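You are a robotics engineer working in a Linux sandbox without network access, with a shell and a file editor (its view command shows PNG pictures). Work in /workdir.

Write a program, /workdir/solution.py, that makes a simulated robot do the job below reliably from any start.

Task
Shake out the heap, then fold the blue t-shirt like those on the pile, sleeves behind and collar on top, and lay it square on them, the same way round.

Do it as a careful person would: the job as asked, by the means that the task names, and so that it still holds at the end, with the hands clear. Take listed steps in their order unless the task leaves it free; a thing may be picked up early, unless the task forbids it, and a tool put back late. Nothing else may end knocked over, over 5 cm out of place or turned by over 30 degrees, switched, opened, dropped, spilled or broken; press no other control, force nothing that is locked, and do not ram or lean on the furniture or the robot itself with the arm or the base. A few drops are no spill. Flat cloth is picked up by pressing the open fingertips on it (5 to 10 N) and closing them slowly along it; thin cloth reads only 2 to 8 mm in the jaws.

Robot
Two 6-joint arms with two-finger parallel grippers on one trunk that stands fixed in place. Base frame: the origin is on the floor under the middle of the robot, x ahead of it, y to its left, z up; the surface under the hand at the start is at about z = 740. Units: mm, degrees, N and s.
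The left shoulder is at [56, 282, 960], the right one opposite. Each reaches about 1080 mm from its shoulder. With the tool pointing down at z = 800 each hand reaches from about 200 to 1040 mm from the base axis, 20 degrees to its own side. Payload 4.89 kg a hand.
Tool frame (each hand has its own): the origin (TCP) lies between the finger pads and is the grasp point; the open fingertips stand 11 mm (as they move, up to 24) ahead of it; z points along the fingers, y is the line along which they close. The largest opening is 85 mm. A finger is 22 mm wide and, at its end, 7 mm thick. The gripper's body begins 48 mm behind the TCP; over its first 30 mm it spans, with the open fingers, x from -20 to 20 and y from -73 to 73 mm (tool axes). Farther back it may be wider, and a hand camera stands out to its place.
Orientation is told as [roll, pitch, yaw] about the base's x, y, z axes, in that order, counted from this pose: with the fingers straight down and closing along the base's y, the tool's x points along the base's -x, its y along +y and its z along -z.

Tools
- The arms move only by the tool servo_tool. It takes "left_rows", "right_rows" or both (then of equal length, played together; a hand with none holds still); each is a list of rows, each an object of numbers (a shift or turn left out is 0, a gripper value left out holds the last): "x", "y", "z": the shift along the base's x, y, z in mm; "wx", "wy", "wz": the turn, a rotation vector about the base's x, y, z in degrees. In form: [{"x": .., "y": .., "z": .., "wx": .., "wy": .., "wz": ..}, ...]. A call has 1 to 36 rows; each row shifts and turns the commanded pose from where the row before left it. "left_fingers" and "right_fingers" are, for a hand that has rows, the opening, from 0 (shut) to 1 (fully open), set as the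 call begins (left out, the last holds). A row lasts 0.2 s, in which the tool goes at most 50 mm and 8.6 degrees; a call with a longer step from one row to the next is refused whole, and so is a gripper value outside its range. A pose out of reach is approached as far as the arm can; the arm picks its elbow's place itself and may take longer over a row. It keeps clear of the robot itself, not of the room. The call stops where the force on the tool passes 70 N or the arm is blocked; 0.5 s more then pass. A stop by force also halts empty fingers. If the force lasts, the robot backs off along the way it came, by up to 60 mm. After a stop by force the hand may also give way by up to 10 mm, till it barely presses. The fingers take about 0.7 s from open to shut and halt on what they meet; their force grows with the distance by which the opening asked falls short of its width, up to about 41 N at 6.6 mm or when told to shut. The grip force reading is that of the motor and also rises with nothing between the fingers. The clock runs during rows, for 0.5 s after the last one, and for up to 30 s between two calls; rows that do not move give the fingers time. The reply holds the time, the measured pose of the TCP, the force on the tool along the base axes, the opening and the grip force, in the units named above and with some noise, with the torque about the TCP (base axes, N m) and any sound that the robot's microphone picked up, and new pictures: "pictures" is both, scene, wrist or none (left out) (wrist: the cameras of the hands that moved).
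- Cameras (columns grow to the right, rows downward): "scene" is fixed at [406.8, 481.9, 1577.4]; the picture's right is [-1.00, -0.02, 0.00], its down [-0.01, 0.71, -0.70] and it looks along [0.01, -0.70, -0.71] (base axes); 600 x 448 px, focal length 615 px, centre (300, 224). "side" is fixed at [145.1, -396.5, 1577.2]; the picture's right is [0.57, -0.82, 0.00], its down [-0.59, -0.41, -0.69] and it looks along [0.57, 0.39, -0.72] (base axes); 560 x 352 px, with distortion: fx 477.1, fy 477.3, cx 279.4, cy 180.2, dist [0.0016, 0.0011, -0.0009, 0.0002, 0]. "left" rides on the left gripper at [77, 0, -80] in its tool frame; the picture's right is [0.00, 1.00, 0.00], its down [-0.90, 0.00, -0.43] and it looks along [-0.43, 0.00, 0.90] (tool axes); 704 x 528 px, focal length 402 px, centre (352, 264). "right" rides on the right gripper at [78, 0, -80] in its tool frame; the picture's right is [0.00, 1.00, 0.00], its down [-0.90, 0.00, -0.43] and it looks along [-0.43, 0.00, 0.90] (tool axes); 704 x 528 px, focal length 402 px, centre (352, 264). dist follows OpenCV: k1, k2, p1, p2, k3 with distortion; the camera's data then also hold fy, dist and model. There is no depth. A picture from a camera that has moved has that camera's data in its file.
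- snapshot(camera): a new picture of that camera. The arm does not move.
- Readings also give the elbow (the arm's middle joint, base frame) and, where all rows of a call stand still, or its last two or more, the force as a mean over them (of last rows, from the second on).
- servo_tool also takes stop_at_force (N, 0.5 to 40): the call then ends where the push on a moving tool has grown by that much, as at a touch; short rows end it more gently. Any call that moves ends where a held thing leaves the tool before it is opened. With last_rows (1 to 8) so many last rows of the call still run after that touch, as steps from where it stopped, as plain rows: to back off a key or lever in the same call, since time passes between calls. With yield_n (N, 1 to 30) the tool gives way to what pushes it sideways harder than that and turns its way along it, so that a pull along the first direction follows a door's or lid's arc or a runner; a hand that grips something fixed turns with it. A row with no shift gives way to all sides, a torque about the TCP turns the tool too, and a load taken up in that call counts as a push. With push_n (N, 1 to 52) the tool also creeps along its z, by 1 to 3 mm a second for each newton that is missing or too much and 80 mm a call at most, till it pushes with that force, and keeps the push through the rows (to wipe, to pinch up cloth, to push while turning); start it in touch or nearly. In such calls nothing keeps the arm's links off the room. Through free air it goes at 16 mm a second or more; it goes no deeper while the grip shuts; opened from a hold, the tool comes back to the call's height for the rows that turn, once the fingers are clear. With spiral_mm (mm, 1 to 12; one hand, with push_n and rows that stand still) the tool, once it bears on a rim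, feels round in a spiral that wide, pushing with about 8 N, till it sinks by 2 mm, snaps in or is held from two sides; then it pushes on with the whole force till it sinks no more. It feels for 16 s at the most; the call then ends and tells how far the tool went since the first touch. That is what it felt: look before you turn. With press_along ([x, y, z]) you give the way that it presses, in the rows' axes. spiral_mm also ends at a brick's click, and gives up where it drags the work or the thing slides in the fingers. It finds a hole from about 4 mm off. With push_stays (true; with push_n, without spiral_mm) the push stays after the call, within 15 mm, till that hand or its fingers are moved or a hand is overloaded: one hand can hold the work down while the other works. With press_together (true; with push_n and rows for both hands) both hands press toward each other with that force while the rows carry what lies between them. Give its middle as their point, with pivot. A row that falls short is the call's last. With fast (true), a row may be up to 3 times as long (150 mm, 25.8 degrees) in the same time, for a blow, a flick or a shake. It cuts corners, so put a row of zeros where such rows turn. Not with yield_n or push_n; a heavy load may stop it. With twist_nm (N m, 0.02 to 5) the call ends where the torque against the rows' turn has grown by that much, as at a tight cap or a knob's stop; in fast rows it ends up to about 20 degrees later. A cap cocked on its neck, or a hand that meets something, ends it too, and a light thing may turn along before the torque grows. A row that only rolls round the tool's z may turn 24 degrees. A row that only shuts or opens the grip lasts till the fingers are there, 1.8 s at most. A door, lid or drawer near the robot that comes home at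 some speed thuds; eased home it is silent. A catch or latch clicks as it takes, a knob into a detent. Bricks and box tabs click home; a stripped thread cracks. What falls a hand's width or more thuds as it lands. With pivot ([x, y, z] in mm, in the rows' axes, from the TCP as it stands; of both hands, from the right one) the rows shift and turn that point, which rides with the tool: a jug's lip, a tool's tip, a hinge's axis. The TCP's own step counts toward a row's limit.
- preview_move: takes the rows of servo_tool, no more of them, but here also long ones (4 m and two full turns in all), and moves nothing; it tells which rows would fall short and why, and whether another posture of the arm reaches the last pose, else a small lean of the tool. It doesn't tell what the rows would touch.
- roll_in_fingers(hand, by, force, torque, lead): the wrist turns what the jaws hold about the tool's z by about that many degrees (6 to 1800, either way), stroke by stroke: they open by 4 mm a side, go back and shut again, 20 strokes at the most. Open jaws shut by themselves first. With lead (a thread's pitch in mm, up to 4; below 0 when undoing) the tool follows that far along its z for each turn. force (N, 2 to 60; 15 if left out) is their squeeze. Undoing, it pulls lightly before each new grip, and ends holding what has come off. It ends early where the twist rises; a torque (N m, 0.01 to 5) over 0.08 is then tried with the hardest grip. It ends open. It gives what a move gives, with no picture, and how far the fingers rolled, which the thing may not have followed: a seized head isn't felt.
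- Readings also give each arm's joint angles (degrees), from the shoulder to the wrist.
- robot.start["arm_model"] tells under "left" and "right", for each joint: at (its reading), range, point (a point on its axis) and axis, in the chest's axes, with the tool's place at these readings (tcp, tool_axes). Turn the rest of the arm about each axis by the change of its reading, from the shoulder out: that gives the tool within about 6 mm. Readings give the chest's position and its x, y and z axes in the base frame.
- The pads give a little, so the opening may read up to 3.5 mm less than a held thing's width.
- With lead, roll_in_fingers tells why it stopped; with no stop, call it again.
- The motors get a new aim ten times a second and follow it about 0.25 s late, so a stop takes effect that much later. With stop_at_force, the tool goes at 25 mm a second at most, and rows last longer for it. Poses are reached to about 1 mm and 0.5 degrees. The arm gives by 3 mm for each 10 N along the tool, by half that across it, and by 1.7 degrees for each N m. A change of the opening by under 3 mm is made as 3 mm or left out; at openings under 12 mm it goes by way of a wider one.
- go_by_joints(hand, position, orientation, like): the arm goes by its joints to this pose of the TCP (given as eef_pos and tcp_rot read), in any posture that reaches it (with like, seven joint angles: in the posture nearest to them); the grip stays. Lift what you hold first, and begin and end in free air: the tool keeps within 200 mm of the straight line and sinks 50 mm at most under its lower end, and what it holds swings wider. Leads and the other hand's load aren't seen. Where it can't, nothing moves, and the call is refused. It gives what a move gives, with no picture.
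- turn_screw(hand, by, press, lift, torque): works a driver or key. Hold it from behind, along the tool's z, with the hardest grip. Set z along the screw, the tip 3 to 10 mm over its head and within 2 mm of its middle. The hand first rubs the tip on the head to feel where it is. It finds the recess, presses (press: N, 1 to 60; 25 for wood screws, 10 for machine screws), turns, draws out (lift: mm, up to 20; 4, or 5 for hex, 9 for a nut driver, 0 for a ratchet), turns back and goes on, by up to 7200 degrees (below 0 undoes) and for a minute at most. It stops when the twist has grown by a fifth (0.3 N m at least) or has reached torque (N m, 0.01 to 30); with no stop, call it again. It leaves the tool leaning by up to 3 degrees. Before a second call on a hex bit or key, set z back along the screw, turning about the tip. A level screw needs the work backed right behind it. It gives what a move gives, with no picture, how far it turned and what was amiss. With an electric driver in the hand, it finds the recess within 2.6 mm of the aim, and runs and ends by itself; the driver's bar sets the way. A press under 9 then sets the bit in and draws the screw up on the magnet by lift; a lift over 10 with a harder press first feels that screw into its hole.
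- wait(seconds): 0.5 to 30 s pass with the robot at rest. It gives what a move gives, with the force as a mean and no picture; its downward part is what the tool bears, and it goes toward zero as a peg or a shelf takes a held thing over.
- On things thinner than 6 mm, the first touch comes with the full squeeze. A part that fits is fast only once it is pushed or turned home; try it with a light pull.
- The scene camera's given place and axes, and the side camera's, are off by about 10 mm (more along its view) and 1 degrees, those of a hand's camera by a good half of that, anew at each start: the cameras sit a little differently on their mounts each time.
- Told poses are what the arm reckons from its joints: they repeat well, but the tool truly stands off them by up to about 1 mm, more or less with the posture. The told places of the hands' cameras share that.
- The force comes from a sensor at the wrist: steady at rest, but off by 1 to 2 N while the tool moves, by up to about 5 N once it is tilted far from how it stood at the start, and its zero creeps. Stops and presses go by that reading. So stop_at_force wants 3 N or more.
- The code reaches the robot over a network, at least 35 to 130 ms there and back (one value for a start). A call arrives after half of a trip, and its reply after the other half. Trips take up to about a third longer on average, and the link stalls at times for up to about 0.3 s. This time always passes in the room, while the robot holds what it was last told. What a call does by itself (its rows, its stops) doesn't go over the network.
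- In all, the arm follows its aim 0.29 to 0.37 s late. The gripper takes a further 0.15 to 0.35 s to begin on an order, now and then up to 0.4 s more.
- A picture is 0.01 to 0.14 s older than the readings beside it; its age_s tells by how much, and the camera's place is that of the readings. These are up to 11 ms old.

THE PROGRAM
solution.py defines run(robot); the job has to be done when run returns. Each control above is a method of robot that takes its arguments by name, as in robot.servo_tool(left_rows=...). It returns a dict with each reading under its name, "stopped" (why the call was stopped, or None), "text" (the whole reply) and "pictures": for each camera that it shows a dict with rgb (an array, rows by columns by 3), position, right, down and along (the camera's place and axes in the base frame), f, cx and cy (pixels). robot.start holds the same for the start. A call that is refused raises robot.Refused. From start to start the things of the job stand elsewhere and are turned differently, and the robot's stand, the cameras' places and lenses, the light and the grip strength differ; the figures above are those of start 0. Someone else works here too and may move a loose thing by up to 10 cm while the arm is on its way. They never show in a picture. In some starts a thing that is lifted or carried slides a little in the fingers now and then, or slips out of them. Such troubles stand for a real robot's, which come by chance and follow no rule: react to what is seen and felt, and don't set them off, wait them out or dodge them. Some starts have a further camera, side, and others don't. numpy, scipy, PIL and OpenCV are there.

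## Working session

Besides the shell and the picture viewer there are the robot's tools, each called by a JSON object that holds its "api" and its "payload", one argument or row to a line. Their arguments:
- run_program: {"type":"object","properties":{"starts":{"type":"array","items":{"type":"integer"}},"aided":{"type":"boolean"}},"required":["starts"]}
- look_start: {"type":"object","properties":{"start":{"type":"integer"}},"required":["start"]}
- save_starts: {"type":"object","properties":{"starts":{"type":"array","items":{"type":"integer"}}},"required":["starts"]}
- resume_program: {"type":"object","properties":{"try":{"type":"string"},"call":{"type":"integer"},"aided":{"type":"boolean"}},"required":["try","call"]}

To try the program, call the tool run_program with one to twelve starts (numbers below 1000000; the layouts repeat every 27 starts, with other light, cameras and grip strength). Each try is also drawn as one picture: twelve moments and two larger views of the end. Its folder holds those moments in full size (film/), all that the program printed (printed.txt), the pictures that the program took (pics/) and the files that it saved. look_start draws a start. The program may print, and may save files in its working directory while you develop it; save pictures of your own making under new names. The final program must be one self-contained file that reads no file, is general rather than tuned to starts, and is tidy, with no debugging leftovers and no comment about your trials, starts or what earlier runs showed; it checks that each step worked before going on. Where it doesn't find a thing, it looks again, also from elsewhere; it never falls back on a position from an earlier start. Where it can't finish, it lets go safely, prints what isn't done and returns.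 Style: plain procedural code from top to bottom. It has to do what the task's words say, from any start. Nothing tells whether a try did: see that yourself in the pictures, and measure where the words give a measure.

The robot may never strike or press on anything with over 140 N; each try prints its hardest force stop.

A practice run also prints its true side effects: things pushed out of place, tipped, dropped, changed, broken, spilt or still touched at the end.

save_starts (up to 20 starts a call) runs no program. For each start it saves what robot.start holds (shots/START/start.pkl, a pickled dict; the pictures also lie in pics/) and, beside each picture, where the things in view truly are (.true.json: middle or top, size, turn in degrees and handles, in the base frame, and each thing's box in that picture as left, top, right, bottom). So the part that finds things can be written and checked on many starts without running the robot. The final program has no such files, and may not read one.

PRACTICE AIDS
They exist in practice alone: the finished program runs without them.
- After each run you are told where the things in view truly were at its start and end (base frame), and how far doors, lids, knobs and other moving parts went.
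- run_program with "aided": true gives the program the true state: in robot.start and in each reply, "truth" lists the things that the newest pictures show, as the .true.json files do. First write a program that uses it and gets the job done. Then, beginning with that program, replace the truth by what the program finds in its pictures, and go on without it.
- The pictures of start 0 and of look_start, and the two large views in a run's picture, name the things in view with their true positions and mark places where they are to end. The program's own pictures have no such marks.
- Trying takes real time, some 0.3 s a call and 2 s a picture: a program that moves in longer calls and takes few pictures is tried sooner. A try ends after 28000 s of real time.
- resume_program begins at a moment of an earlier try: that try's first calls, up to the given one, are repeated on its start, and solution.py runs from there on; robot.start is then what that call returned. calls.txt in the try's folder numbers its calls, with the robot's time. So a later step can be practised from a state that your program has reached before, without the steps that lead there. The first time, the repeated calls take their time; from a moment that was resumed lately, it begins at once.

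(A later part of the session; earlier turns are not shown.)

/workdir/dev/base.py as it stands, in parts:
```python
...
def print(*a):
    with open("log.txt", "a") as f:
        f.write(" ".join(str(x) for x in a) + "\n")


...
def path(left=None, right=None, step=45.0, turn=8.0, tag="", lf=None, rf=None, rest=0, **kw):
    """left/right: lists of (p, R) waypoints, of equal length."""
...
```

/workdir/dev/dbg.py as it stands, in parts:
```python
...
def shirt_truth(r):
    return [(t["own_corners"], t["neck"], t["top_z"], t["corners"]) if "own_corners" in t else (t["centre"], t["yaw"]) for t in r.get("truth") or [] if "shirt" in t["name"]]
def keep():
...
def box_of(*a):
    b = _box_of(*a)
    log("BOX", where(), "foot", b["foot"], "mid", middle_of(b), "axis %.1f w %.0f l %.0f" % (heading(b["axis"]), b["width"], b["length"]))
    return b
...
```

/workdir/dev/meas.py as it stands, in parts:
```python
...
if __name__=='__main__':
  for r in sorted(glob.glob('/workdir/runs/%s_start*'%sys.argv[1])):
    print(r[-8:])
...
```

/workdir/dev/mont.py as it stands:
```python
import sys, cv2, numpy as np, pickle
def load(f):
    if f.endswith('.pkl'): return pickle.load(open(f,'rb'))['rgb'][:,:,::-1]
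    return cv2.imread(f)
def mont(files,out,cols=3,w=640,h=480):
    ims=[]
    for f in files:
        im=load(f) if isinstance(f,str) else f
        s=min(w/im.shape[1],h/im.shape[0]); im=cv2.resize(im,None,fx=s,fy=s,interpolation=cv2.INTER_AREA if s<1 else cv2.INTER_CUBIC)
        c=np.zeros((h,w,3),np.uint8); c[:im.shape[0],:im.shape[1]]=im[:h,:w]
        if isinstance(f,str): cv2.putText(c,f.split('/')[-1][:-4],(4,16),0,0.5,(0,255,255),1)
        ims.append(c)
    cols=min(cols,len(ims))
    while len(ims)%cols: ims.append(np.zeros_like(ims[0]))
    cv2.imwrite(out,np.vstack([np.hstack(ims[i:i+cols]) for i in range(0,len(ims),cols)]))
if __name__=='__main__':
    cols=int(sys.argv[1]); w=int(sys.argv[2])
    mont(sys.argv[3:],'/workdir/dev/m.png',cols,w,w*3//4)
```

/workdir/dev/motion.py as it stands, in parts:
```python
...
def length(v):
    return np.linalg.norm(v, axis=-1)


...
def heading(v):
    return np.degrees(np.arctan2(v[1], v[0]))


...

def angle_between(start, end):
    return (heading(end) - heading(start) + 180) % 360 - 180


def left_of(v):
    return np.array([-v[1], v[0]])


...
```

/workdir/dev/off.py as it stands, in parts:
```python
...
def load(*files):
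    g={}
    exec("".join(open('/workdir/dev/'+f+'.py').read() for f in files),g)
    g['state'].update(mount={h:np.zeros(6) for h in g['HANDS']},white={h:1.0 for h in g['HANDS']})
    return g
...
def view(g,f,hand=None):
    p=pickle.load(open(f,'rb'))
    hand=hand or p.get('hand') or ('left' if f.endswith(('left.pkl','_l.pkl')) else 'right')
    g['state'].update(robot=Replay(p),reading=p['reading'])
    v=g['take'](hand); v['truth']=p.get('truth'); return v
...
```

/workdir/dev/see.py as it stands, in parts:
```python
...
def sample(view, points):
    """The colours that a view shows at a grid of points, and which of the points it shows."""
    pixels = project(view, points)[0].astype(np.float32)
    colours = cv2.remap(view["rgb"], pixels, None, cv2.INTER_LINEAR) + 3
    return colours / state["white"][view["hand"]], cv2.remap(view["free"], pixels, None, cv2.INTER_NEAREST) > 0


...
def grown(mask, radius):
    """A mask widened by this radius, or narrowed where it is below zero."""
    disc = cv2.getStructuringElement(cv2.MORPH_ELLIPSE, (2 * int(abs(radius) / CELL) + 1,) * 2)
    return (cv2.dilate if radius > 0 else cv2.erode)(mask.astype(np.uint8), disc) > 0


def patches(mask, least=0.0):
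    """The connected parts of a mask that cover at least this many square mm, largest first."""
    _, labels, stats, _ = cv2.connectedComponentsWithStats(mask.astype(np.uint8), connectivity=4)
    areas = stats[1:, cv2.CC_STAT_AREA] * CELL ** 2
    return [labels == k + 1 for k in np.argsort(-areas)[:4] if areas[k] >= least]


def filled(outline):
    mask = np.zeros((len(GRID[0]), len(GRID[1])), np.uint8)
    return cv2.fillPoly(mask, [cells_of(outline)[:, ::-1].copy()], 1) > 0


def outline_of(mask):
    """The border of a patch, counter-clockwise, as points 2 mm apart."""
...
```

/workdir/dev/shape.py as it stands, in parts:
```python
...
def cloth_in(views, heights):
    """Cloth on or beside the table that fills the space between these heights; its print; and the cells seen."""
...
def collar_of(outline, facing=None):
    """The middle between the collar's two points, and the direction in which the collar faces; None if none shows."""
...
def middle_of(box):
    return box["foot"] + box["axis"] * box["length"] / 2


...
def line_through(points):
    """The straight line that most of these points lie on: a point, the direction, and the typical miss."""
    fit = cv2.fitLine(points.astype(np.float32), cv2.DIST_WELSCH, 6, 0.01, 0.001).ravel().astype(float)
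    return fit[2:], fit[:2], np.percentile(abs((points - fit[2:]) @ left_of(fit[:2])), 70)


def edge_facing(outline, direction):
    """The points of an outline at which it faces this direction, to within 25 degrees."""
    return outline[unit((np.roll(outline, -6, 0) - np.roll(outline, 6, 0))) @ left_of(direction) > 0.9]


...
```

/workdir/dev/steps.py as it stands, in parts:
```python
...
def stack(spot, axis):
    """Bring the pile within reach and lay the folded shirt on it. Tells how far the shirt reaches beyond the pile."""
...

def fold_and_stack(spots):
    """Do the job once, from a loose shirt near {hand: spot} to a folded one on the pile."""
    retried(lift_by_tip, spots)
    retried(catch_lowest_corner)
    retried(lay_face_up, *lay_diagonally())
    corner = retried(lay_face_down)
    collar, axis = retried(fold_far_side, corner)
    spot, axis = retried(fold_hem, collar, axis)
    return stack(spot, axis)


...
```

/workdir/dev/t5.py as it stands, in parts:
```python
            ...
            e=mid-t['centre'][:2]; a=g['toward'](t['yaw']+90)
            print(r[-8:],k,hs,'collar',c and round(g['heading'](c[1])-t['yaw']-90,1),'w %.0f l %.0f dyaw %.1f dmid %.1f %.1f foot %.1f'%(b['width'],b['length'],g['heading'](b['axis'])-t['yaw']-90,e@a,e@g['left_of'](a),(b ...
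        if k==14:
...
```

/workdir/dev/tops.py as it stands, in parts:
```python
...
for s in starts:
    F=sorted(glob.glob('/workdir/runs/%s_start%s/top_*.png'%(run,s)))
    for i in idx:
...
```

View /workdir/dev/m2.png

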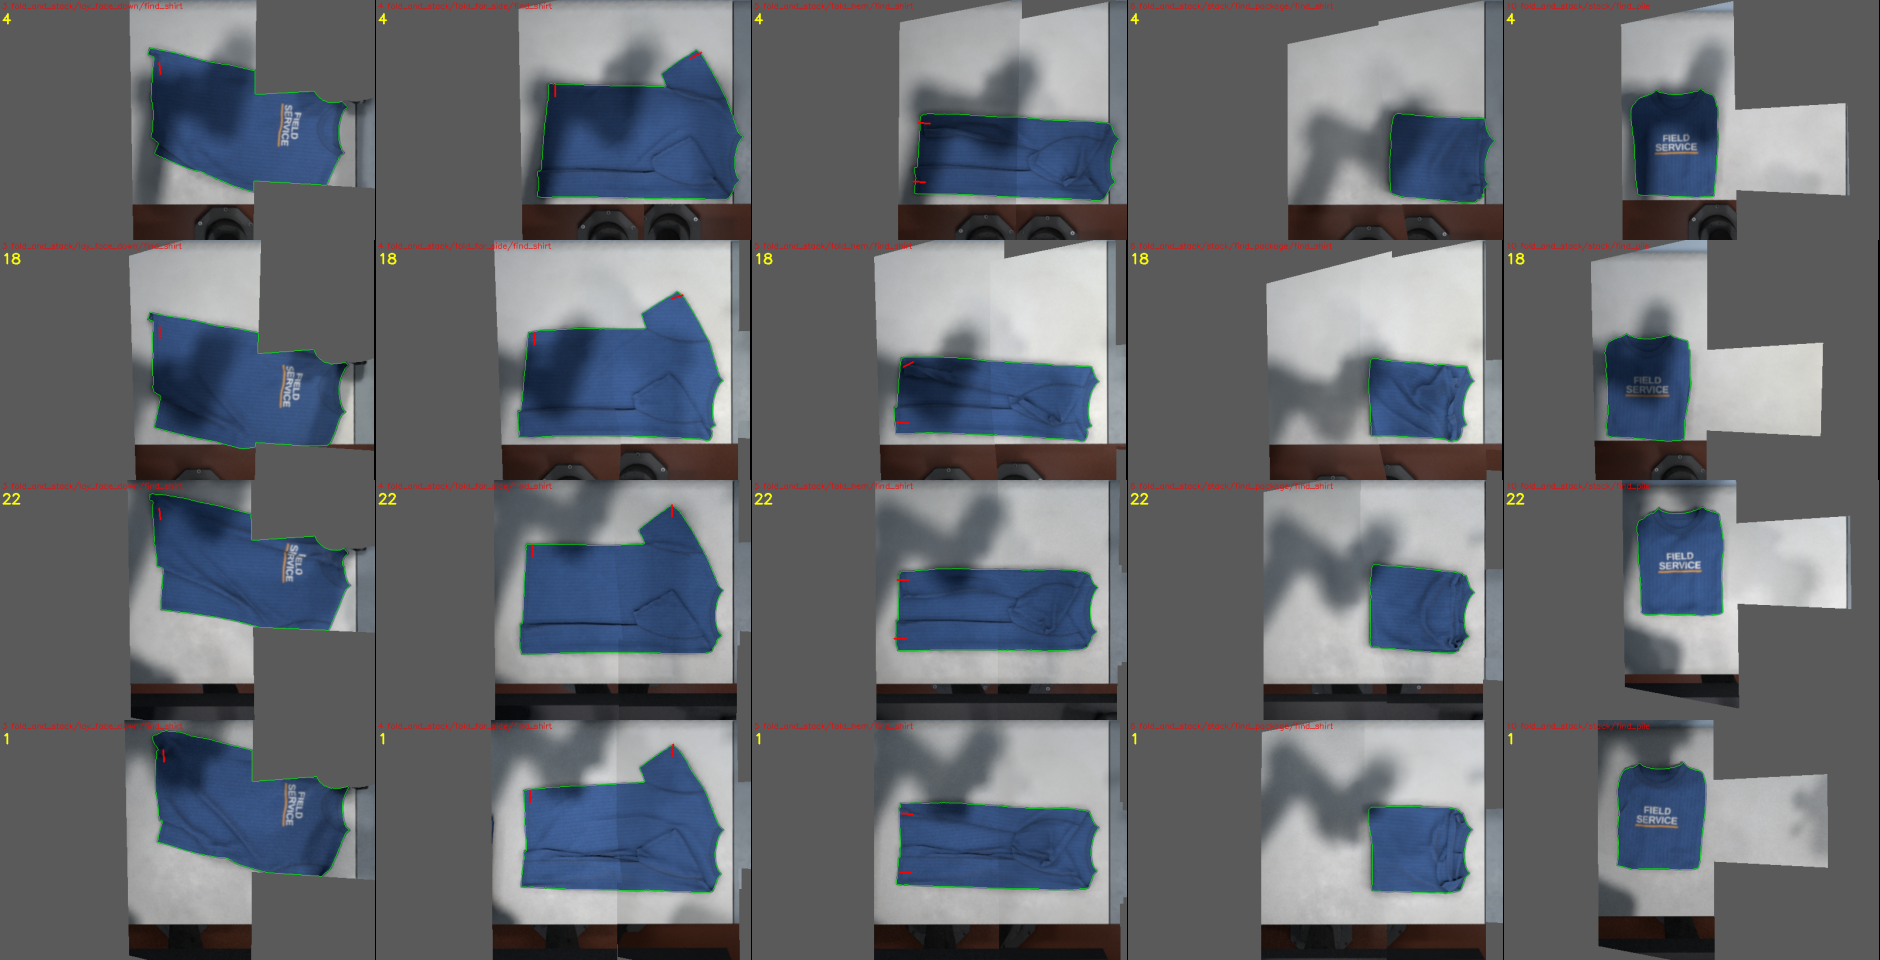

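View /workdir/dev/m.png

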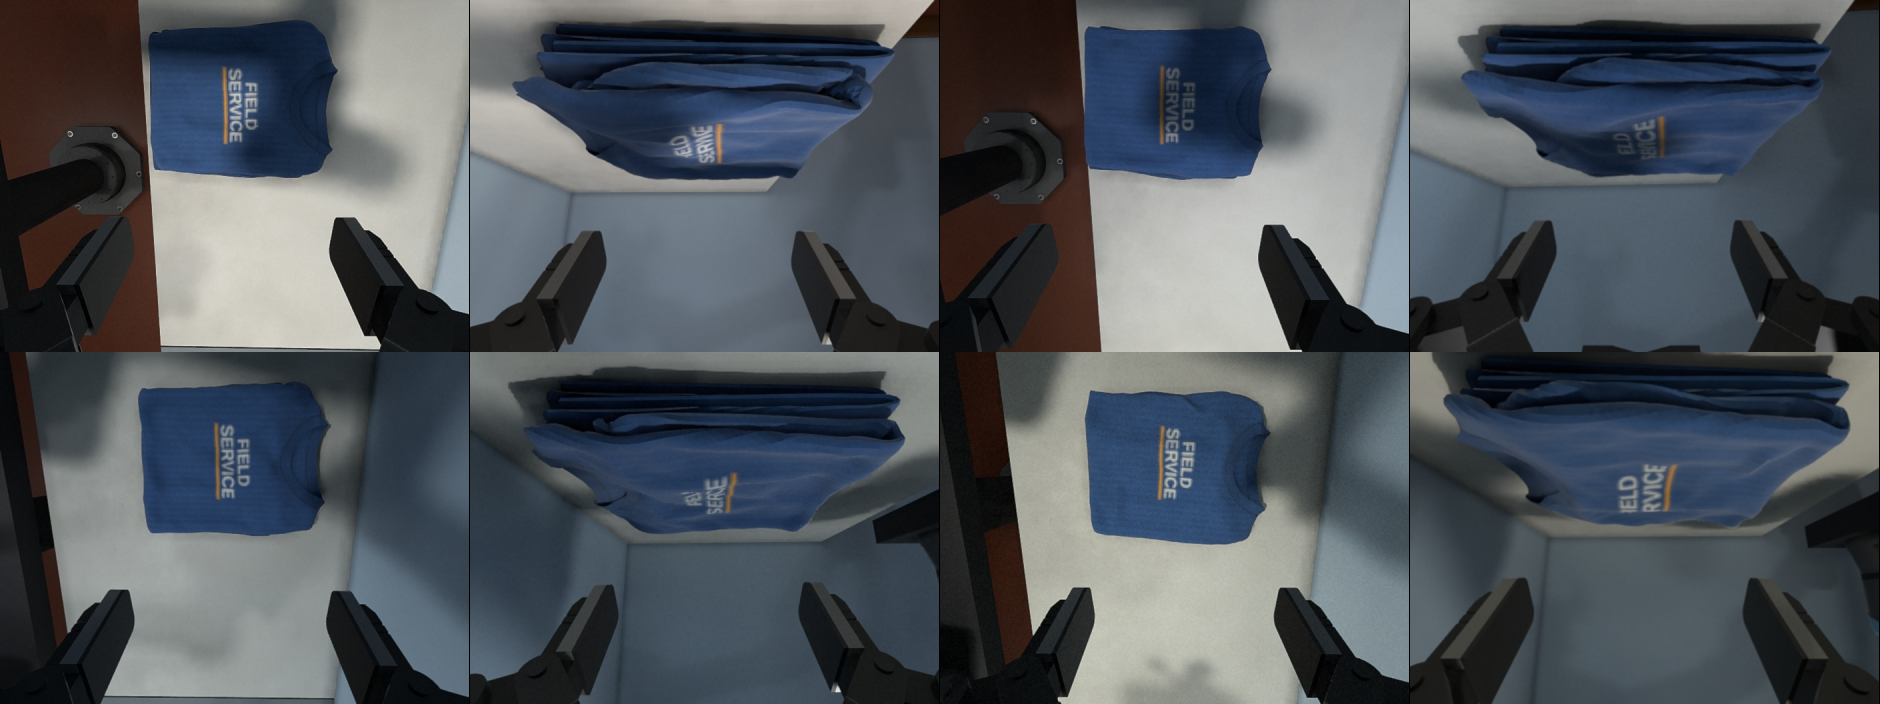

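```bash
cd /workdir/runs; grep -v "^     text stops" 035_start17/log.txt | grep -B12 -A3 "passed its limit" | cut -c1-190; echo; grep -A18 "push_pile/push_pile t" 035_start22/log.txt | grep -v "^     right" | head -16 | cut -c1-190; grep -h BOX 035_start{22,1,4,18}/log.txt | cut -c1-130 | sed 's/fold_and_stack//'
```

```text
#40 fold_and_stack/catch_lowest_corner/set_fingers t=72.0 real=316 
     left [489.5, 159.9, 972.1] [0.7, -66.0, -72.1] F [0.6, 0.3, 1.4] w 2.9 36.0 [-13.7, 4.1, 0.0, 143.8, 159.0, 24.5, -78.1]
     right [523.7, 163.7, 1689.5] [18.7, -89.6, 32.6] F [-0.2, -4.6, -4.5] w 2.9 42.0 [36.2, 24.9, 0.0, 26.3, 140.8, 74.9, 0.0]
#41 fold_and_stack/lay_diagonally/raise_and_stretch t=77.7 real=375 
     left [755.2, 605.6, 1330.6] [13.9, 4.4, -89.2] F [1.1, -0.4, -0.8] w 2.9 36.1 [-26.4, 31.5, 0.0, 24.9, 70.8, 87.9, -115.9]
     right [593.8, -61.8, 1329.7] [2.4, 1.4, -89.6] F [-0.2, 0.6, -0.4] w 2.9 41.6 [21.7, 28.2, 0.0, 25.5, 56.5, 89.5, 111.3]
#42 fold_and_stack/lay_diagonally/raise_and_stretch t=80.6 real=395 STOP stopped in row 2 (right hand): the force on the tool changed by as much as was asked; the 
     left [766.6, 649.8, 1330.2] [17.4, 5.5, -88.8] F [0.7, -0.7, -1.0] w 2.9 36.9 [-29.6, 32.4, 0.0, 25.0, 75.4, 86.5, -118.7]
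     right [582.0, -106.2, 1330.2] [2.5, 1.5, -89.5] F [0.2, 2.4, -0.7] w 2.9 42.1 [18.0, 20.7, 0.0, 37.0, 60.6, 89.3, 107.6]
#43 fold_and_stack/lay_diagonally/raise_and_stretch t=81.6 real=401 
     left [765.2, 646.6, 1329.9] [17.4, 5.5, -88.8] F [1.5, -0.6, -1.6] w 2.9 36.6 [-29.4, 31.8, 0.0, 26.2, 75.9, 86.6, -118.5]
     right [583.6, -102.3, 1329.7] [2.5, 1.5, -89.6] F [0.6, 1.6, -1.0] w 2.9 41.5 [18.4, 21.4, 0.0, 36.1, 60.3, 89.4, 108.0]
#44 fold_and_stack/lay_diagonally t=86.6 real=442 STOP stopped in row 20 (left hand): the force on the tool passed its limit at 70 N (the reading
     left [537.0, 665.9, 801.0] [0.2, 0.1, -90.3] F [0.0, -0.8, 0.9] w 2.9 36.4 [-41.7, 24.0, 0.0, 117.2, 141.4, 90.0, -132.1]
     right [355.3, -82.7, 801.6] [-0.3, -0.3, -90.1] F [0.4, 1.7, -0.6] w 2.9 41.1 [31.5, 15.2, 0.0, 131.0, 145.8, 90.1, 121.6]
#45 put_down/set_fingers t=88.5 real=457 

#144 push_pile/push_pile t=302.3 real=1655 
     left [695.4, 16.9, 801.1] [0.0, 12.1, -89.5] F [-0.1, 0.2, -0.2] w 85.2 0.1 [25.6, 49.9, 0.0, 68.5, 113.1, 100.8, -63.3]
#145 push_pile/push_pile t=309.6 real=1715 
     left [489.2, 400.4, 759.0] [0.2, 11.9, -90.1] F [0.5, -1.3, 0.3] w 85.2 0.2 [-8.7, 22.2, 0.0, 134.9, 159.1, 101.7, -99.1]
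#146 push_pile/push_pile t=311.2 real=1718 
     left [488.4, 375.8, 888.1] [0.2, 12.0, -90.0] F [-0.2, 0.7, -0.2] w 85.2 0.0 [-5.4, 3.4, 0.0, 128.5, 133.2, 101.9, -95.5]
#147 push_pile/push_pile/find_pile/look t=314.0 real=1719 
     left [408.9, 489.8, 1246.5] [0.1, 11.9, -90.0] F [-0.7, 0.1, -0.5] w 85.2 0.1 [-25.8, -20.9, 0.0, 93.6, 78.1, 100.7, -116.3]
#148 snap v_042_left push_pile/push_pile/find_pile/look [([[601.0, 663.0, 785.0], [570.0, 493.0, 787.0], [526.0, 589.0, 786.0], [542.0, 552.0, 798.0]], [634.0, 565.0, 781.0], 821.0, [[302.0,
INSPECT 11 push_pile/push_pile/find_pile area 100636 print 5512 views 1
BOX push_pile/push_pile/find_pile foot [286.0, 563.8] mid [467.6, 566.3] axis 0.8 w 288 l 363
#149 push_pile/push_pile t=317.1 real=1723 
     left [570.3, 568.9, 1056.5] [1.8, -2.9, -143.5] F [-0.6, 1.1, -0.6] w 85.2 0.1 [-31.9, 5.4, 0.0, 96.4, 99.0, 87.9, -175.4]
#150 put_down/set_fingers t=318.9 real=1724 
     left [570.2, 568.9, 1056.6] [1.8, -2.9, -143.5] F [-0.8, 1.0, -0.5] w 50.4 0.1 [-31.9, 5.4, 0.0, 96.4, 99.1, 87.9, -175.4]
#151 put_down/shift t=320.4 real=1725 
BOX find_pile foot [234.3, 548.8] mid [409.3, 549.4] axis 0.2 w 270 l 350
BOX /fold_hem foot [454.3, 296.0] mid [452.6, -42.8] axis -90.3 w 275 l 678
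BOX /stack/find_package foot [467.8, -31.9] mid [452.1, -204.0] axis -95.2 w 280 l 346
BOX /stack/find_pile foot [234.5, 548.8] mid [409.5, 549.2] axis 0.1 w 270 l 350
BOX /stack/draw_pile/find_pile foot [442.6, 190.5] mid [617.9, 191.1] axis 0.2 w 269 l 351
BOX /stack/lay_package/find_package foot [467.6, -31.9] mid [452.0, -204.1] axis -95.2 w 280 l 346
BOX /stack/find_pile foot [436.0, 189.4] mid [618.0, 192.6] axis 1.0 w 280 l 364
BOX push_pile/push_pile/find_pile foot [286.0, 563.8] mid [467.6, 566.3] axis 0.8 w 288 l 363
BOX find_pile foot [300.2, 388.8] mid [474.6, 384.0] axis -1.6 w 270 l 349
BOX /fold_hem foot [528.4, 142.8] mid [513.9, -194.1] axis -92.5 w 281 l 674
BOX /stack/find_package foot [508.6, -188.0] mid [505.1, -356.3] axis -91.2 w 290 l 337
BOX /stack/find_pile foot [300.3, 389.0] mid [474.9, 383.7] axis -1.7 w 270 l 349
BOX /stack/draw_pile/find_pile foot [445.4, 117.2] mid [620.1, 112.8] axis -1.4 w 269 l 349
BOX /stack/lay_package/find_package foot [509.0, -188.0] mid [505.0, -356.3] axis -91.4 w 290 l 337
BOX /stack/find_pile foot [439.7, 117.4] mid [621.8, 109.5] axis -2.5 w 290 l 364
BOX push_pile/push_pile/find_pile foot [338.3, 398.9] mid [519.4, 394.4] axis -1.4 w 289 l 362
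BOX push_pile/push_pile/find_pile foot [286.0, 389.9] mid [467.6, 390.7] axis 0.2 w 289 l 363
BOX find_pile foot [613.9, 663.1] mid [788.3, 655.1] axis -2.6 w 270 l 349
BOX /fold_hem foot [677.7, 327.9] mid [660.7, -11.8] axis -92.9 w 270 l 680
BOX /stack/find_package foot [670.1, 0.3] mid [656.5, -173.3] axis -94.5 w 282 l 348
BOX /stack/find_pile foot [614.0, 663.2] mid [788.5, 654.7] axis -2.8 w 269 l 349
BOX /stack/draw_pile/find_pile foot [524.9, 311.3] mid [699.4, 303.9] axis -2.4 w 269 l 349
BOX /stack/lay_package/find_package foot [669.7, 0.1] mid [656.2, -173.5] axis -94.5 w 282 l 348
BOX /stack/find_pile foot [528.0, 306.2] mid [709.7, 309.4] axis 1.0 w 282 l 363
BOX push_pile/push_pile/find_pile foot [601.1, 669.0] mid [783.7, 674.4] axis 1.7 w 288 l 365
BOX push_pile/push_pile/find_pile foot [612.5, 648.3] mid [795.3, 645.7] axis -0.8 w 292 l 366
BOX find_pile foot [610.8, 521.3] mid [785.7, 508.4] axis -4.2 w 270 l 351
BOX /fold_hem foot [725.2, 244.7] mid [706.7, -96.0] axis -93.1 w 253 l 682
BOX /stack/find_package foot [710.9, -82.0] mid [699.6, -257.2] axis -93.7 w 254 l 351
BOX /stack/find_pile foot [610.6, 521.0] mid [785.3, 508.3] axis -4.1 w 271 l 350
BOX /stack/draw_pile/find_pile foot [566.8, 261.9] mid [741.3, 249.7] axis -4.0 w 271 l 350
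BOX /stack/lay_package/find_package foot [711.0, -82.0] mid [699.7, -257.2] axis -93.7 w 254 l 351
BOX /stack/find_pile foot [566.4, 256.8] mid [746.2, 250.0] axis -2.2 w 278 l 360
BOX push_pile/push_pile/find_pile foot [606.1, 526.4] mid [785.3, 524.8] axis -0.5 w 282 l 358
```

```bash
cd /workdir/dev; cat > fin.py <<'E'
"""fin.py RUN starts: strip, package and stack with their rectangles"""
from off import *
g=load('motion','see','shape'); st=g['state']
globals().update({k:g[k] for k in 'length unit heading cloth_in patches outline_of spots_of grown top_view left_of X Y box_of middle_of collar_of sample at filled'.split()})
def rect(b):
    a,s=b['axis'],left_of(b['axis'])*b['width']/2
    return np.array([b['foot']+s,b['foot']-s,b['foot']-s+a*b['length'],b['foot']+s+a*b['length']])
def crop(V,b,z,text,marks=(),size=235):
    a=b['axis']; m=middle_of(b); u,v=np.meshgrid(np.arange(size,-size,-1.0),np.arange(200,-200,-1.0),indexing='ij')
    P=np.dstack([m+u[...,None]*a+v[...,None]*left_of(a),np.full(u.shape,z)]); im=np.zeros(P.shape,np.float32); best=np.full(u.shape,9.)
    for w in V:
        c,seen=sample(w,P); sl=length(P[...,:2]-w['eye'][:2])/500; k=seen&(sl<best); im[k]=c[k]; best[k]=sl[k]
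    im=np.ascontiguousarray(np.clip((im[...,::-1]*0.9)**0.7*255,0,255).astype(np.uint8))
    px=lambda p:np.rint(np.stack([200-(p-m)@left_of(a),size-(p-m)@a],-1)).astype(np.int32)
    cv2.polylines(im,[px(rect(b))],True,(0,255,0),1)
    for p in marks: cv2.circle(im,tuple(map(int,px(np.array(p[:2])))),3,(0,255,255),-1)
    cv2.putText(im,text,(3,16),0,0.55,(0,0,255),2); return im
ims=[]
for s in sys.argv[2].split(','):
    r=glob.glob('/workdir/runs/%s_start%s'%(sys.argv[1],s))[0]; F=sorted(glob.glob(r+'/v_*.pkl')); P=[pickle.load(open(f,'rb')) for f in F]; W=[p['where'] for p in P]
    def group(key,first=False):
        k=[i for i,w in enumerate(W) if key(w)]
        if not k: return None
        j=[k[-1]]
        while j[0]-1 in k: j.insert(0,j[0]-1)
        st.update(P[j[-1]]['state']); return j,[view(g,F[i]) for i in j]
    row=[]
    G=group(lambda w:'lay_package/find_package' in w)
    if G:
        j,V=G; cl=cloth_in(V,[752])[0]&~grown(filled(st['pile']['outline']),10); b=box_of(outline_of(patches(cl)[0]),-Y)
        row.append(crop(V,b,752,'%s pkg %.0fx%.0f ax %.1f'%(s,b['width'],b['length'],heading(b['axis']))))
        n=j[-1]
        for name,key in (('laid',lambda i,w:'find_pile' in w and 'push' not in w),('end',lambda i,w:'find_pile' in w and 'push' in w)):
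            k=[i for i,w in enumerate(W) if i>n and key(i,w)]
            if not k: continue
            k=[i for i in k if i>=k[-1]-(name=='laid')]; st.update(P[k[0]]['state']); V=[view(g,F[i]) for i in k]; b=st['pile']
            T=P[k[-1]]['truth'] or []; t=[x for x in T if 'own_corners' in x]
            if name=='end': b=st['home']
            row.append(crop(V,b,793,'%s %s top %s'%(s,name,t[0]['top_z'] if t else ''),t[0]['corners']+[t[0]['neck']] if t else ()))
    ims+=row+[np.zeros((470,400,3),np.uint8)]*(3-len(row))
mont(ims,'/workdir/dev/m.png',6,320,376)
E
python3 fin.py 035 4,18,22,1
```

```text
(no output)
```

View /workdir/dev/m.png

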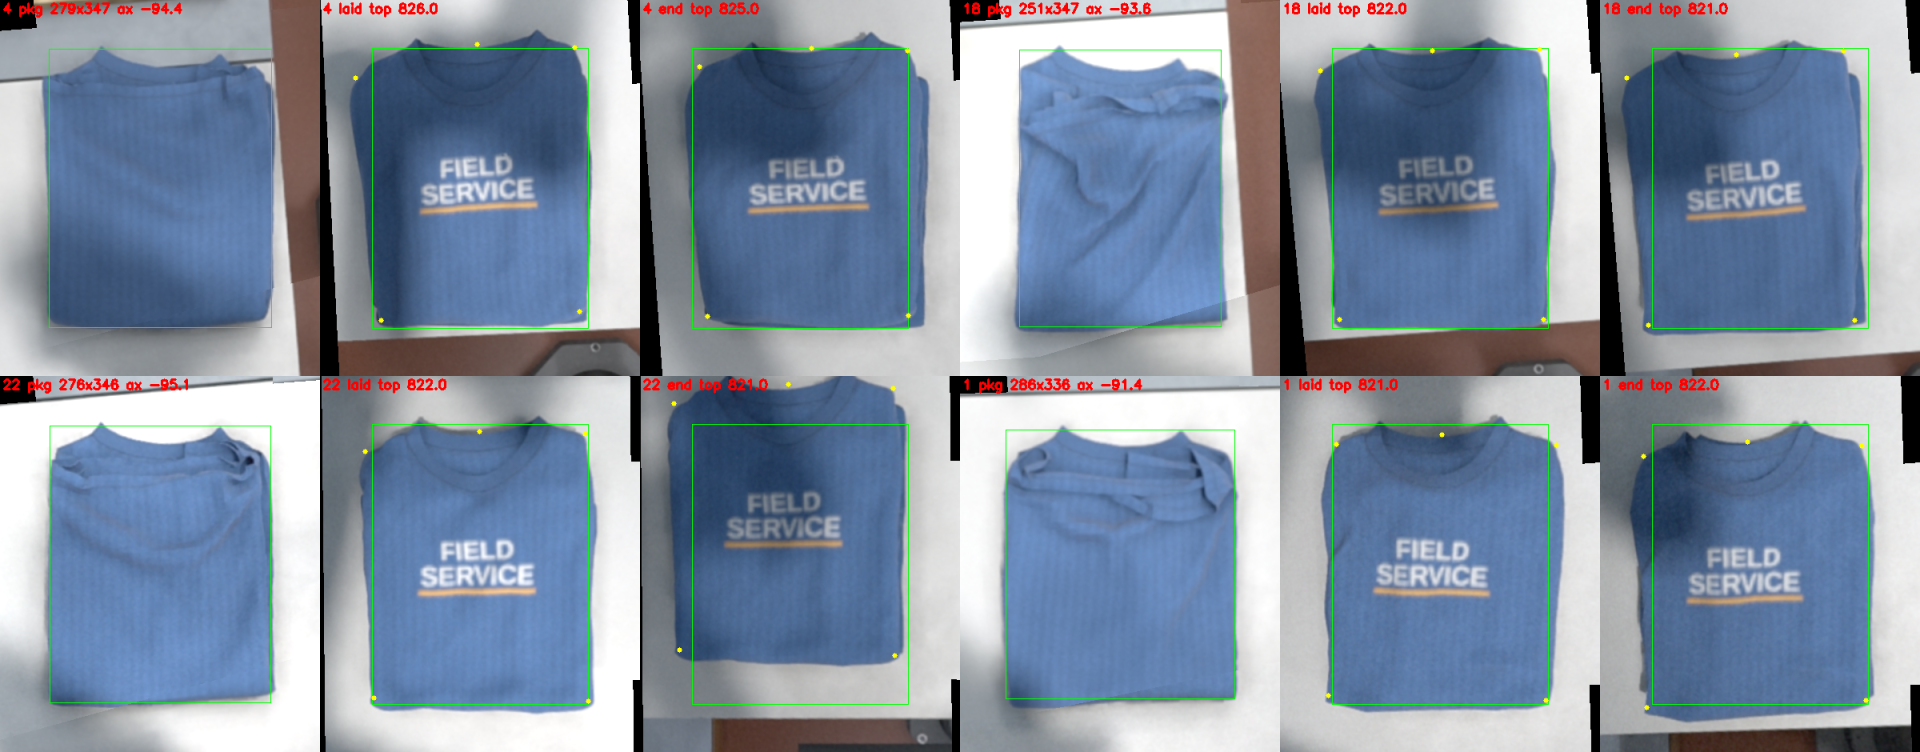

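```bash
cd /workdir/dev; python3 - <<'E'
import pickle,glob,json,numpy as np
for s in (4,18,22,1):
    F=sorted(glob.glob('/workdir/runs/035_start%d/v_*.pkl'%s))
    for f in F[33:]:
        p=pickle.load(open(f,'rb'))
        T=p['truth'] or []
        if 'find_pile' in p['where'] or 'side' in p['where']:
            print(s,f[-14:],p['where'][-32:],[(t['centre'],t.get('yaw',t.get('corners')),t.get('size')) for t in T if 'shirt' in t['name']])
E
grep -A1 "push_pile/push_pile t" ../runs/035_start{4,18,1}/log.txt -h | grep left | cut -c1-110
python3 - <<'E'
import cv2,glob,pickle,numpy as np,sys
sys.path.insert(0,'/workdir/dev')
from mont import mont
ims=[]
for s in (4,18):
    r='/workdir/runs/035_start%d/'%s
    F=[f for f in sorted(glob.glob(r+'v_*.pkl')) if 'find_pile' in pickle.load(open(f,'rb'))['where']][-3:]
    ims+=[np.ascontiguousarray(pickle.load(open(f,'rb'))['rgb'][:330,190:580,::-1]) for f in F]
mont(ims,'/workdir/dev/m.png',3,585,495)
E
```

```text
4 v_034_left.pkl d_and_stack/stack/find_pile/look [([657.0, -155.0, 752.0], [[507.0, -292.0, 747.0], [787.0, -320.0, 764.0], [805.0, -16.0, 746.0], [539.0, 5.0, 771.0]], None)]
4 v_035_left.pkl k/stack/draw_pile/find_pile/look [([657.0, -155.0, 752.0], [[507.0, -292.0, 747.0], [787.0, -320.0, 764.0], [805.0, -16.0, 746.0], [539.0, 5.0, 771.0]], None)]
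4 v_040_left.pkl d_and_stack/stack/find_pile/look [([698.0, 307.0, 794.0], [[540.0, 435.0, 804.0], [540.0, 187.0, 801.0], [870.0, 179.0, 788.0], [844.0, 454.0, 786.0]], None)]
4 _041_right.pkl push_pile/side_views [([698.0, 307.0, 794.0], [[540.0, 435.0, 804.0], [540.0, 187.0, 801.0], [870.0, 179.0, 788.0], [844.0, 454.0, 786.0]], None), ([701.0, 304.0, 769.0], -92.0, [286.0, 372.0, 20.0]), ([718.0, 305.0, 749.0], -95.0, [286.0, 372.0, 20.0])]
4 v_042_left.pkl sh_pile/push_pile/find_pile/look [([772.0, 673.0, 794.0], [[612.0, 797.0, 804.0], [617.0, 549.0, 801.0], [948.0, 548.0, 789.0], [930.0, 809.0, 785.0]], None)]
4 v_043_left.pkl sh_pile/push_pile/find_pile/look [([785.0, 644.0, 793.0], [[634.0, 778.0, 794.0], [623.0, 528.0, 802.0], [954.0, 512.0, 790.0], [946.0, 773.0, 786.0]], None)]
18 v_034_left.pkl d_and_stack/stack/find_pile/look [([699.0, -238.0, 753.0], [[569.0, -387.0, 749.0], [812.0, -413.0, 760.0], [832.0, -93.0, 768.0], [577.0, -84.0, 758.0]], None)]
18 v_035_left.pkl k/stack/draw_pile/find_pile/look [([699.0, -238.0, 753.0], [[569.0, -387.0, 749.0], [812.0, -413.0, 760.0], [832.0, -93.0, 768.0], [577.0, -84.0, 758.0]], None)]
18 v_040_left.pkl d_and_stack/stack/find_pile/look [([735.0, 250.0, 793.0], [[587.0, 387.0, 804.0], [569.0, 132.0, 793.0], [906.0, 114.0, 787.0], [898.0, 389.0, 787.0]], None)]
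18 _041_right.pkl push_pile/side_views [([735.0, 250.0, 793.0], [[587.0, 387.0, 804.0], [569.0, 132.0, 793.0], [906.0, 114.0, 787.0], [898.0, 389.0, 787.0]], None), ([744.0, 247.0, 769.0], -94.0, [286.0, 372.0, 20.0]), ([760.0, 246.0, 749.0], -96.0, [286.0, 372.0, 20.0])]
18 v_042_left.pkl sh_pile/push_pile/find_pile/look [([775.0, 525.0, 793.0], [[625.0, 660.0, 804.0], [612.0, 403.0, 793.0], [949.0, 392.0, 788.0], [935.0, 665.0, 782.0]], None)]
22 v_034_left.pkl d_and_stack/stack/find_pile/look [([455.0, -183.0, 752.0], [[309.0, -323.0, 750.0], [570.0, -360.0, 743.0], [604.0, -47.0, 758.0], [323.0, -32.0, 751.0]], None)]
22 v_035_left.pkl k/stack/draw_pile/find_pile/look [([455.0, -183.0, 752.0], [[309.0, -323.0, 750.0], [570.0, -360.0, 743.0], [604.0, -47.0, 758.0], [323.0, -32.0, 751.0]], None)]
22 v_040_left.pkl d_and_stack/stack/find_pile/look [([602.0, 193.0, 793.0], [[450.0, 323.0, 810.0], [447.0, 55.0, 807.0], [781.0, 61.0, 787.0], [758.0, 336.0, 783.0]], None)]
22 _041_right.pkl push_pile/side_views [([602.0, 193.0, 793.0], [[450.0, 323.0, 810.0], [447.0, 55.0, 807.0], [781.0, 61.0, 787.0], [758.0, 336.0, 783.0]], None), ([618.0, 192.0, 769.0], -89.0, [286.0, 372.0, 20.0]), ([635.0, 197.0, 749.0], -92.0, [286.0, 372.0, 20.0])]
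22 v_042_left.pkl sh_pile/push_pile/find_pile/look [([452.0, 568.0, 792.0], [[302.0, 700.0, 809.0], [296.0, 431.0, 807.0], [630.0, 434.0, 786.0], [610.0, 708.0, 780.0]], None)]
1 v_034_left.pkl d_and_stack/stack/find_pile/look [([506.0, -333.0, 754.0], [[366.0, -183.0, 751.0], [369.0, -490.0, 746.0], [631.0, -498.0, 746.0], [639.0, -184.0, 764.0]], None)]
1 v_035_left.pkl k/stack/draw_pile/find_pile/look [([506.0, -333.0, 754.0], [[366.0, -183.0, 751.0], [369.0, -490.0, 746.0], [631.0, -498.0, 746.0], [639.0, -184.0, 764.0]], None)]
1 v_040_left.pkl d_and_stack/stack/find_pile/look [([603.0, 109.0, 794.0], [[447.0, -15.0, 797.0], [765.0, -36.0, 783.0], [773.0, 239.0, 786.0], [460.0, 257.0, 803.0]], None)]
1 _041_right.pkl push_pile/side_views [([603.0, 109.0, 794.0], [[447.0, -15.0, 797.0], [765.0, -36.0, 783.0], [773.0, 239.0, 786.0], [460.0, 257.0, 803.0]], None), ([622.0, 111.0, 769.0], -91.0, [286.0, 372.0, 20.0]), ([639.0, 114.0, 749.0], -93.0, [286.0, 372.0, 20.0])]
1 v_042_left.pkl sh_pile/push_pile/find_pile/look [([502.0, 394.0, 794.0], [[357.0, 540.0, 798.0], [349.0, 266.0, 797.0], [667.0, 251.0, 784.0], [670.0, 526.0, 784.0]], None)]
1 v_043_left.pkl sh_pile/push_pile/find_pile/look [([450.0, 390.0, 794.0], [[300.0, 531.0, 798.0], [301.0, 257.0, 797.0], [619.0, 252.0, 784.0], [614.0, 526.0, 784.0]], None)]
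     left [663.1, 130.9, 801.0] [0.2, 11.8, -92.6] F [-0.9, -0.1, -0.6] w 84.7 0.1 [18.2, 39.4, 0.0, 89.3, 125
     left [753.7, 507.0, 759.3] [-0.4, 12.2, -92.8] F [-0.3, -3.9, 1.5] w 85.1 1.3 [-14.1, 44.7, 0.0, 89.3, 13
     left [752.9, 482.0, 889.3] [-0.2, 12.2, -92.8] F [-0.4, -0.3, -0.8] w 84.7 0.1 [-12.1, 33.9, 0.0, 85.5, 1
     left [690.0, 846.6, 800.5] [2.2, 56.1, -86.8] F [-0.4, 0.5, -2.3] w 84.7 0.1 [-31.2, 56.3, 0.0, 88.7, 182
     left [714.5, 807.7, 759.7] [-1.8, 35.8, -93.2] F [-2.2, 2.9, 1.9] w 84.7 0.1 [-31.6, 52.6, 0.0, 86.8, 160
     left [714.4, 832.4, 888.4] [-3.2, 49.7, -94.4] F [0.1, 0.8, -2.9] w 84.7 0.1 [-30.3, 45.6, 0.0, 86.8, 163
     left [716.3, 75.8, 800.9] [0.4, 12.0, -94.1] F [-0.7, -0.5, 1.1] w 85.2 0.1 [21.0, 47.7, 0.0, 73.5, 118.0
     left [760.8, 361.2, 759.0] [-0.4, 11.9, -94.2] F [-1.4, -3.3, 2.2] w 85.2 1.0 [-2.1, 45.6, 0.0, 86.6, 133
     left [759.2, 336.0, 888.5] [-0.2, 12.0, -94.3] F [-0.4, -0.5, 0.5] w 85.2 0.1 [0.0, 35.8, 0.0, 81.7, 118.
     left [691.6, -64.2, 800.1] [0.0, 12.1, -91.6] F [-0.2, -0.2, 0.4] w 85.1 0.1 [31.0, 56.2, 0.0, 56.1, 106.
     left [548.3, 232.4, 759.1] [0.1, 12.0, -91.7] F [0.7, -1.9, 0.7] w 85.1 0.3 [11.7, 29.9, 0.0, 117.2, 145.
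     left [547.6, 207.5, 888.8] [0.1, 12.0, -91.6] F [0.1, 0.2, -0.4] w 84.7 0.1 [14.4, 16.8, 0.0, 110.3, 124.
     left [729.0, 443.1, 800.1] [0.1, 12.0, -1.3] F [-0.1, 0.8, 0.8] w 84.7 0.1 [-12.5, 41.9, 0.0, 82.1, 112.4
     left [667.4, 433.7, 762.5] [-0.5, 11.7, -1.2] F [5.7, 0.3, 8.6] w 85.1 0.1 [-13.1, 38.4, 0.0, 95.9, 122.9
     left [689.7, 432.2, 888.8] [0.0, 11.8, -1.4] F [0.0, 0.4, -0.5] w 84.7 0.1 [-12.3, 31.0, 0.0, 86.1, 105.6
```

View /workdir/dev/m.png

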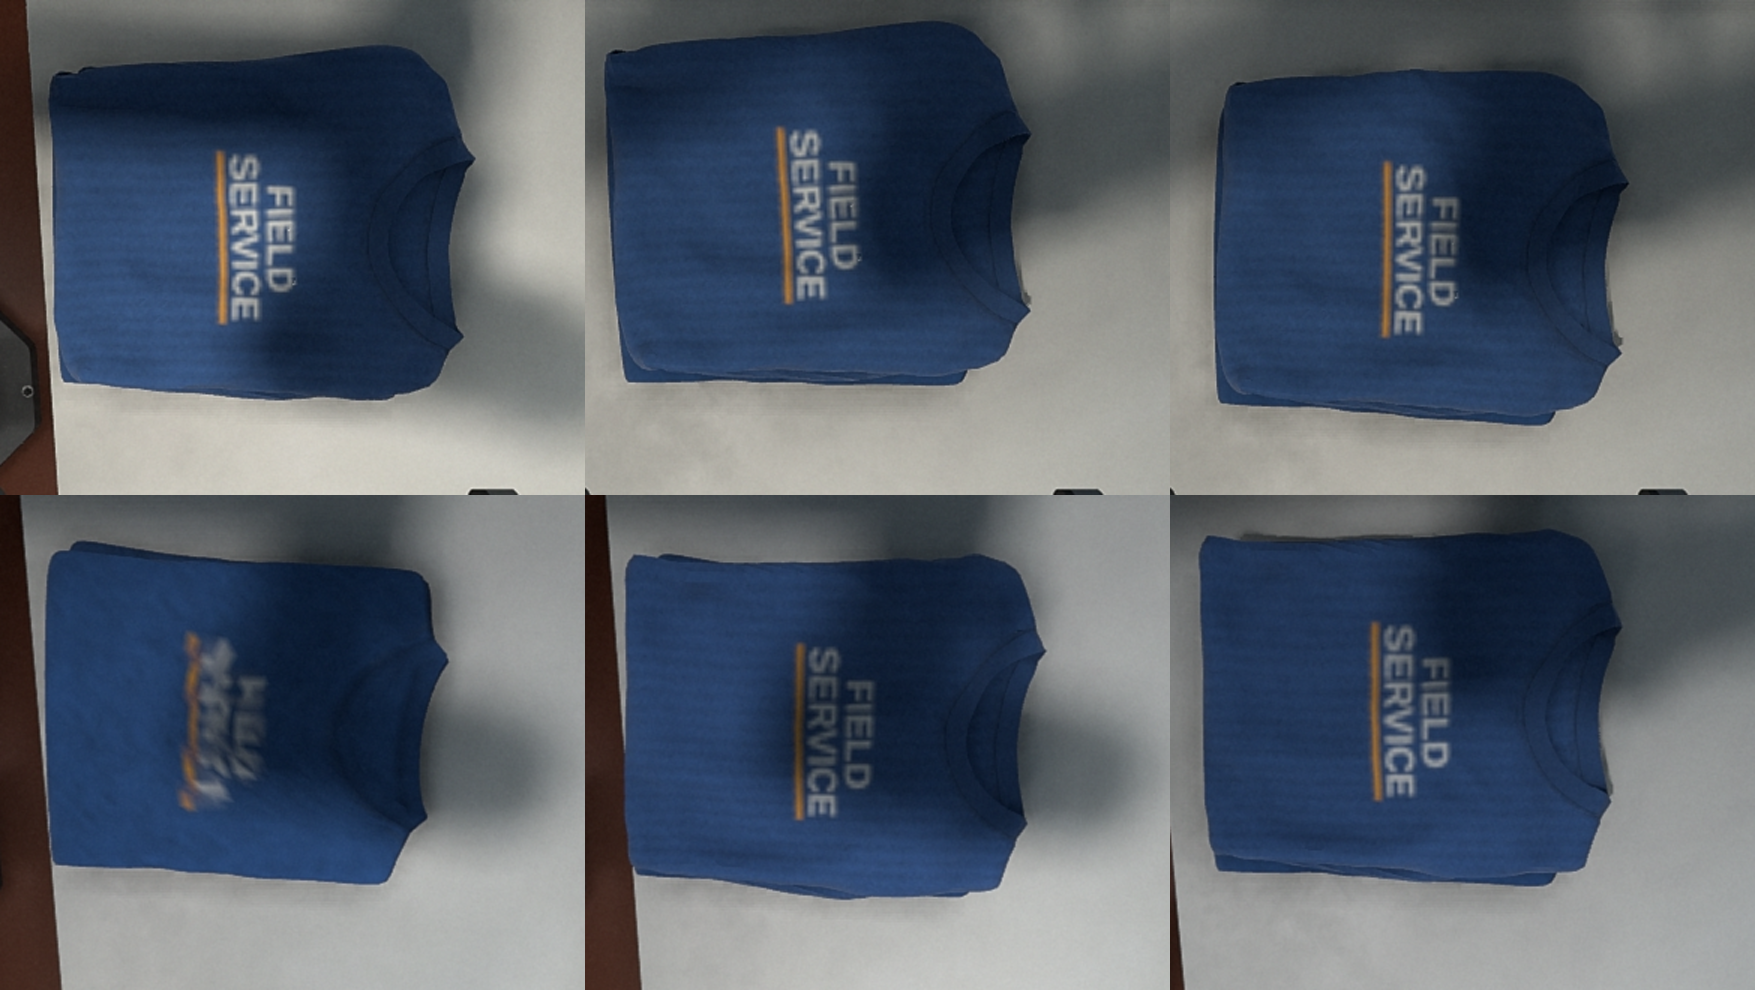

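```bash
cd /workdir/dev; cat > prof.py <<'E'
from off import *
g=load('motion','see','shape'); st=g['state']
globals().update({k:g[k] for k in 'length unit heading cloth_in patches outline_of spots_of grown top_view left_of X Y box_of middle_of collar_of sample at filled line_through edge_facing'.split()})
def pr(o,org,ax,ss):
    s=(org-o)@ax; l=(o-org)@left_of(ax)
    return ' '.join('%4.0f/%-4.0f'%(l[abs(s-t)<3].min(),l[abs(s-t)<3].max()) if (abs(s-t)<3).any() else '   -    ' for t in ss)
for run in sys.argv[1].split(','):
  for r in sorted(glob.glob('/workdir/runs/%s_start*'%run)):
    F=sorted(glob.glob(r+'/v_*.pkl'))[14:]; P=[pickle.load(open(f,'rb')) for f in F]; W=[p['where'] for p in P]
    def stage(key,z,skip=True):
        k=[i for i,w in enumerate(W) if key(w)]
        if not k: return None
        j=[k[-1]]
        while j[0]-1 in k: j.insert(0,j[0]-1)
        st.update(P[j[-1]]['state']); cl=cloth_in([view(g,F[i]) for i in j],z)[0]
        if skip: cl=cl&~grown(filled(st['pile']['outline']),10)
        return outline_of(patches(cl)[0])
    o=stage(lambda w:'fold_far_side/find_shirt' in w,[744])
    if o is None: continue
    print(r[-11:])
    p,ax,_=line_through(edge_facing(o,-X)); ax*=-np.sign(ax[1]); c=collar_of(o,ax)
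    if c is None: continue
    print('  down ',pr(o,c[0],ax,(70,160,340,480,620)),'collar tilt %.1f'%g['angle_between'](ax,c[1]),'line %.0f'%((p-c[0])@left_of(ax)))
    o=stage(lambda w:'fold_hem/find_shirt' in w,[744])
    if o is None: continue
    b=box_of(o,ax); c=collar_of(o,ax)
    if c: print('  strip',pr(o,c[0],ax,(70,160,340,480,620)),'collar tilt %.1f'%g['angle_between'](ax,c[1]),'box %.1f'%g['angle_between'](ax,b['axis']),'len %.0f'%b['length'])
    o=stage(lambda w:'find_package' in w,[748])
    if o is None: continue
    b=box_of(o,ax); c=collar_of(o,ax); e=line_through(edge_facing(o,-ax))[1]; e=left_of(e)*np.sign(left_of(e)@ax)
    if c: print('  pack ',pr(o,c[0],ax,(70,160,240,310)),'collar tilt %.1f'%g['angle_between'](ax,c[1]),'box %.1f'%g['angle_between'](ax,b['axis']),'foot %.1f'%g['angle_between'](ax,e),'len %.0f'%b['length'])
    n=max(i for i,w in enumerate(W) if 'find_package' in w); k=[i for i,w in enumerate(W) if i>n and 'find_pile' in w and 'push' not in w]
    if not k: continue
    st.update(P[k[0]]['state']); b=st['pile']; o=outline_of(patches(cloth_in([view(g,F[k[0]])],[793])[0])[0]); c=collar_of(o,b['axis']); top=b['foot']+b['axis']*b['length']
    print('  laid ',pr(o,top,b['axis'],(70,160,240,310)),'collar',c and ((c[0]-top)@np.stack([b['axis'],left_of(b['axis'])],1)).round(),c and round(g['angle_between'](b['axis'],c[1]),1),'foot %.0f'%((box_of(o,b['axis'])['foot']-b['foot'])@b['axis']))
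E
python3 prof.py 034,035
```

```text
034_start10
  down  -133/262  -133/366  -135/243  -137/251  -128/257  collar tilt -4.6 line -134
  strip -133/127  -135/129  -135/131  -135/141  -121/141  collar tilt -4.1 box -1.6 len 674
  pack  -131/131  -129/137  -138/140  -139/140  collar tilt -6.6 box 0.4 foot 3.9 len 361
034_start17
  down  -138/231  -137/361  -135/229  -133/221  -140/216  collar tilt -2.1 line -135
  strip -136/122  -134/126  -129/132  -124/137  -125/145  collar tilt -2.7 box -1.9 len 678
034_start18
  down  -137/202  -136/316  -135/220  -135/296  -140/227  collar tilt -4.0 line -136
034_start22
  down  -126/283  -123/365  -120/270  -119/285  -124/296  collar tilt -8.9 line -122
  strip -123/138  -124/141  -121/143  -122/143  -123/137  collar tilt -8.6 box 0.2 len 688
  pack  -127/137  -126/142  -127/142  -129/145  collar tilt -9.3 box -1.1 foot 1.4 len 356
  laid  -139/144  -151/149  -139/141  -131/133  collar [ 6. 11.] 5.2 foot 2
/034_start4
  down  -132/209  -135/331  -137/242  -136/301  -133/210  collar tilt -4.2 line -135
  strip -133/127  -135/124  -140/123  -137/129  -135/118  collar tilt -3.9 box -0.2 len 675
  pack  -131/129  -140/126  -143/136  -145/133  collar tilt -4.1 box 0.3 foot 2.7 len 362
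  laid  -155/134  -147/137  -138/136  -131/134  collar None None foot 2
/035_start1
  down  -139/224  -139/351  -140/225  -139/213  -137/201  collar tilt -1.6 line -138
  strip -138/134  -142/134  -141/139  -141/145  -138/142  collar tilt -0.9 box -1.0 len 674
  pack  -142/145  -142/145  -142/146  -144/142  collar tilt -2.1 box 0.3 foot 3.8 len 337
  laid  -152/143  -151/140  -143/142  -138/138  collar [3. 0.] 2.0 foot -5
035_start18
  down  -124/277  -121/371  -118/248  -120/248  -126/239  collar tilt -8.8 line -120
  strip -125/128  -121/131  -113/139  -110/150  -112/150  collar tilt -8.7 box -2.3 len 682
  pack  -130/127  -120/132  -117/137  -118/144  collar tilt -8.9 box -2.8 foot 2.0 len 349
  laid  -133/156  -141/143  -134/134  -132/133  collar [ 6. 14.] 3.3 foot 1
035_start22
  down  -138/228  -138/361  -134/232  -136/232  -140/234  collar tilt -1.8 line -136
  strip -137/133  -139/137  -138/137  -138/140  -140/131  collar tilt -1.6 box -0.2 len 678
  pack  -131/145  -125/154  -119/162  -114/168  collar tilt -7.2 box -5.0 foot -0.9 len 346
  laid  -138/150  -140/145  -137/139  -139/135  collar [4. 2.] 1.9 foot -5
/035_start4
  down  -139/241  -139/367  -139/243  -139/242  -140/244  collar tilt -3.2 line -139
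  strip -138/128  -133/131  -130/142  -126/146  -124/148  collar tilt -4.6 box -2.0 len 680
  pack  -136/150  -130/151  -125/155  -119/160  collar tilt -7.1 box -3.5 foot -1.3 len 348
  laid  -133/163  -137/149  -135/141  -132/133  collar [14.  5.] 4.1 foot 5
```

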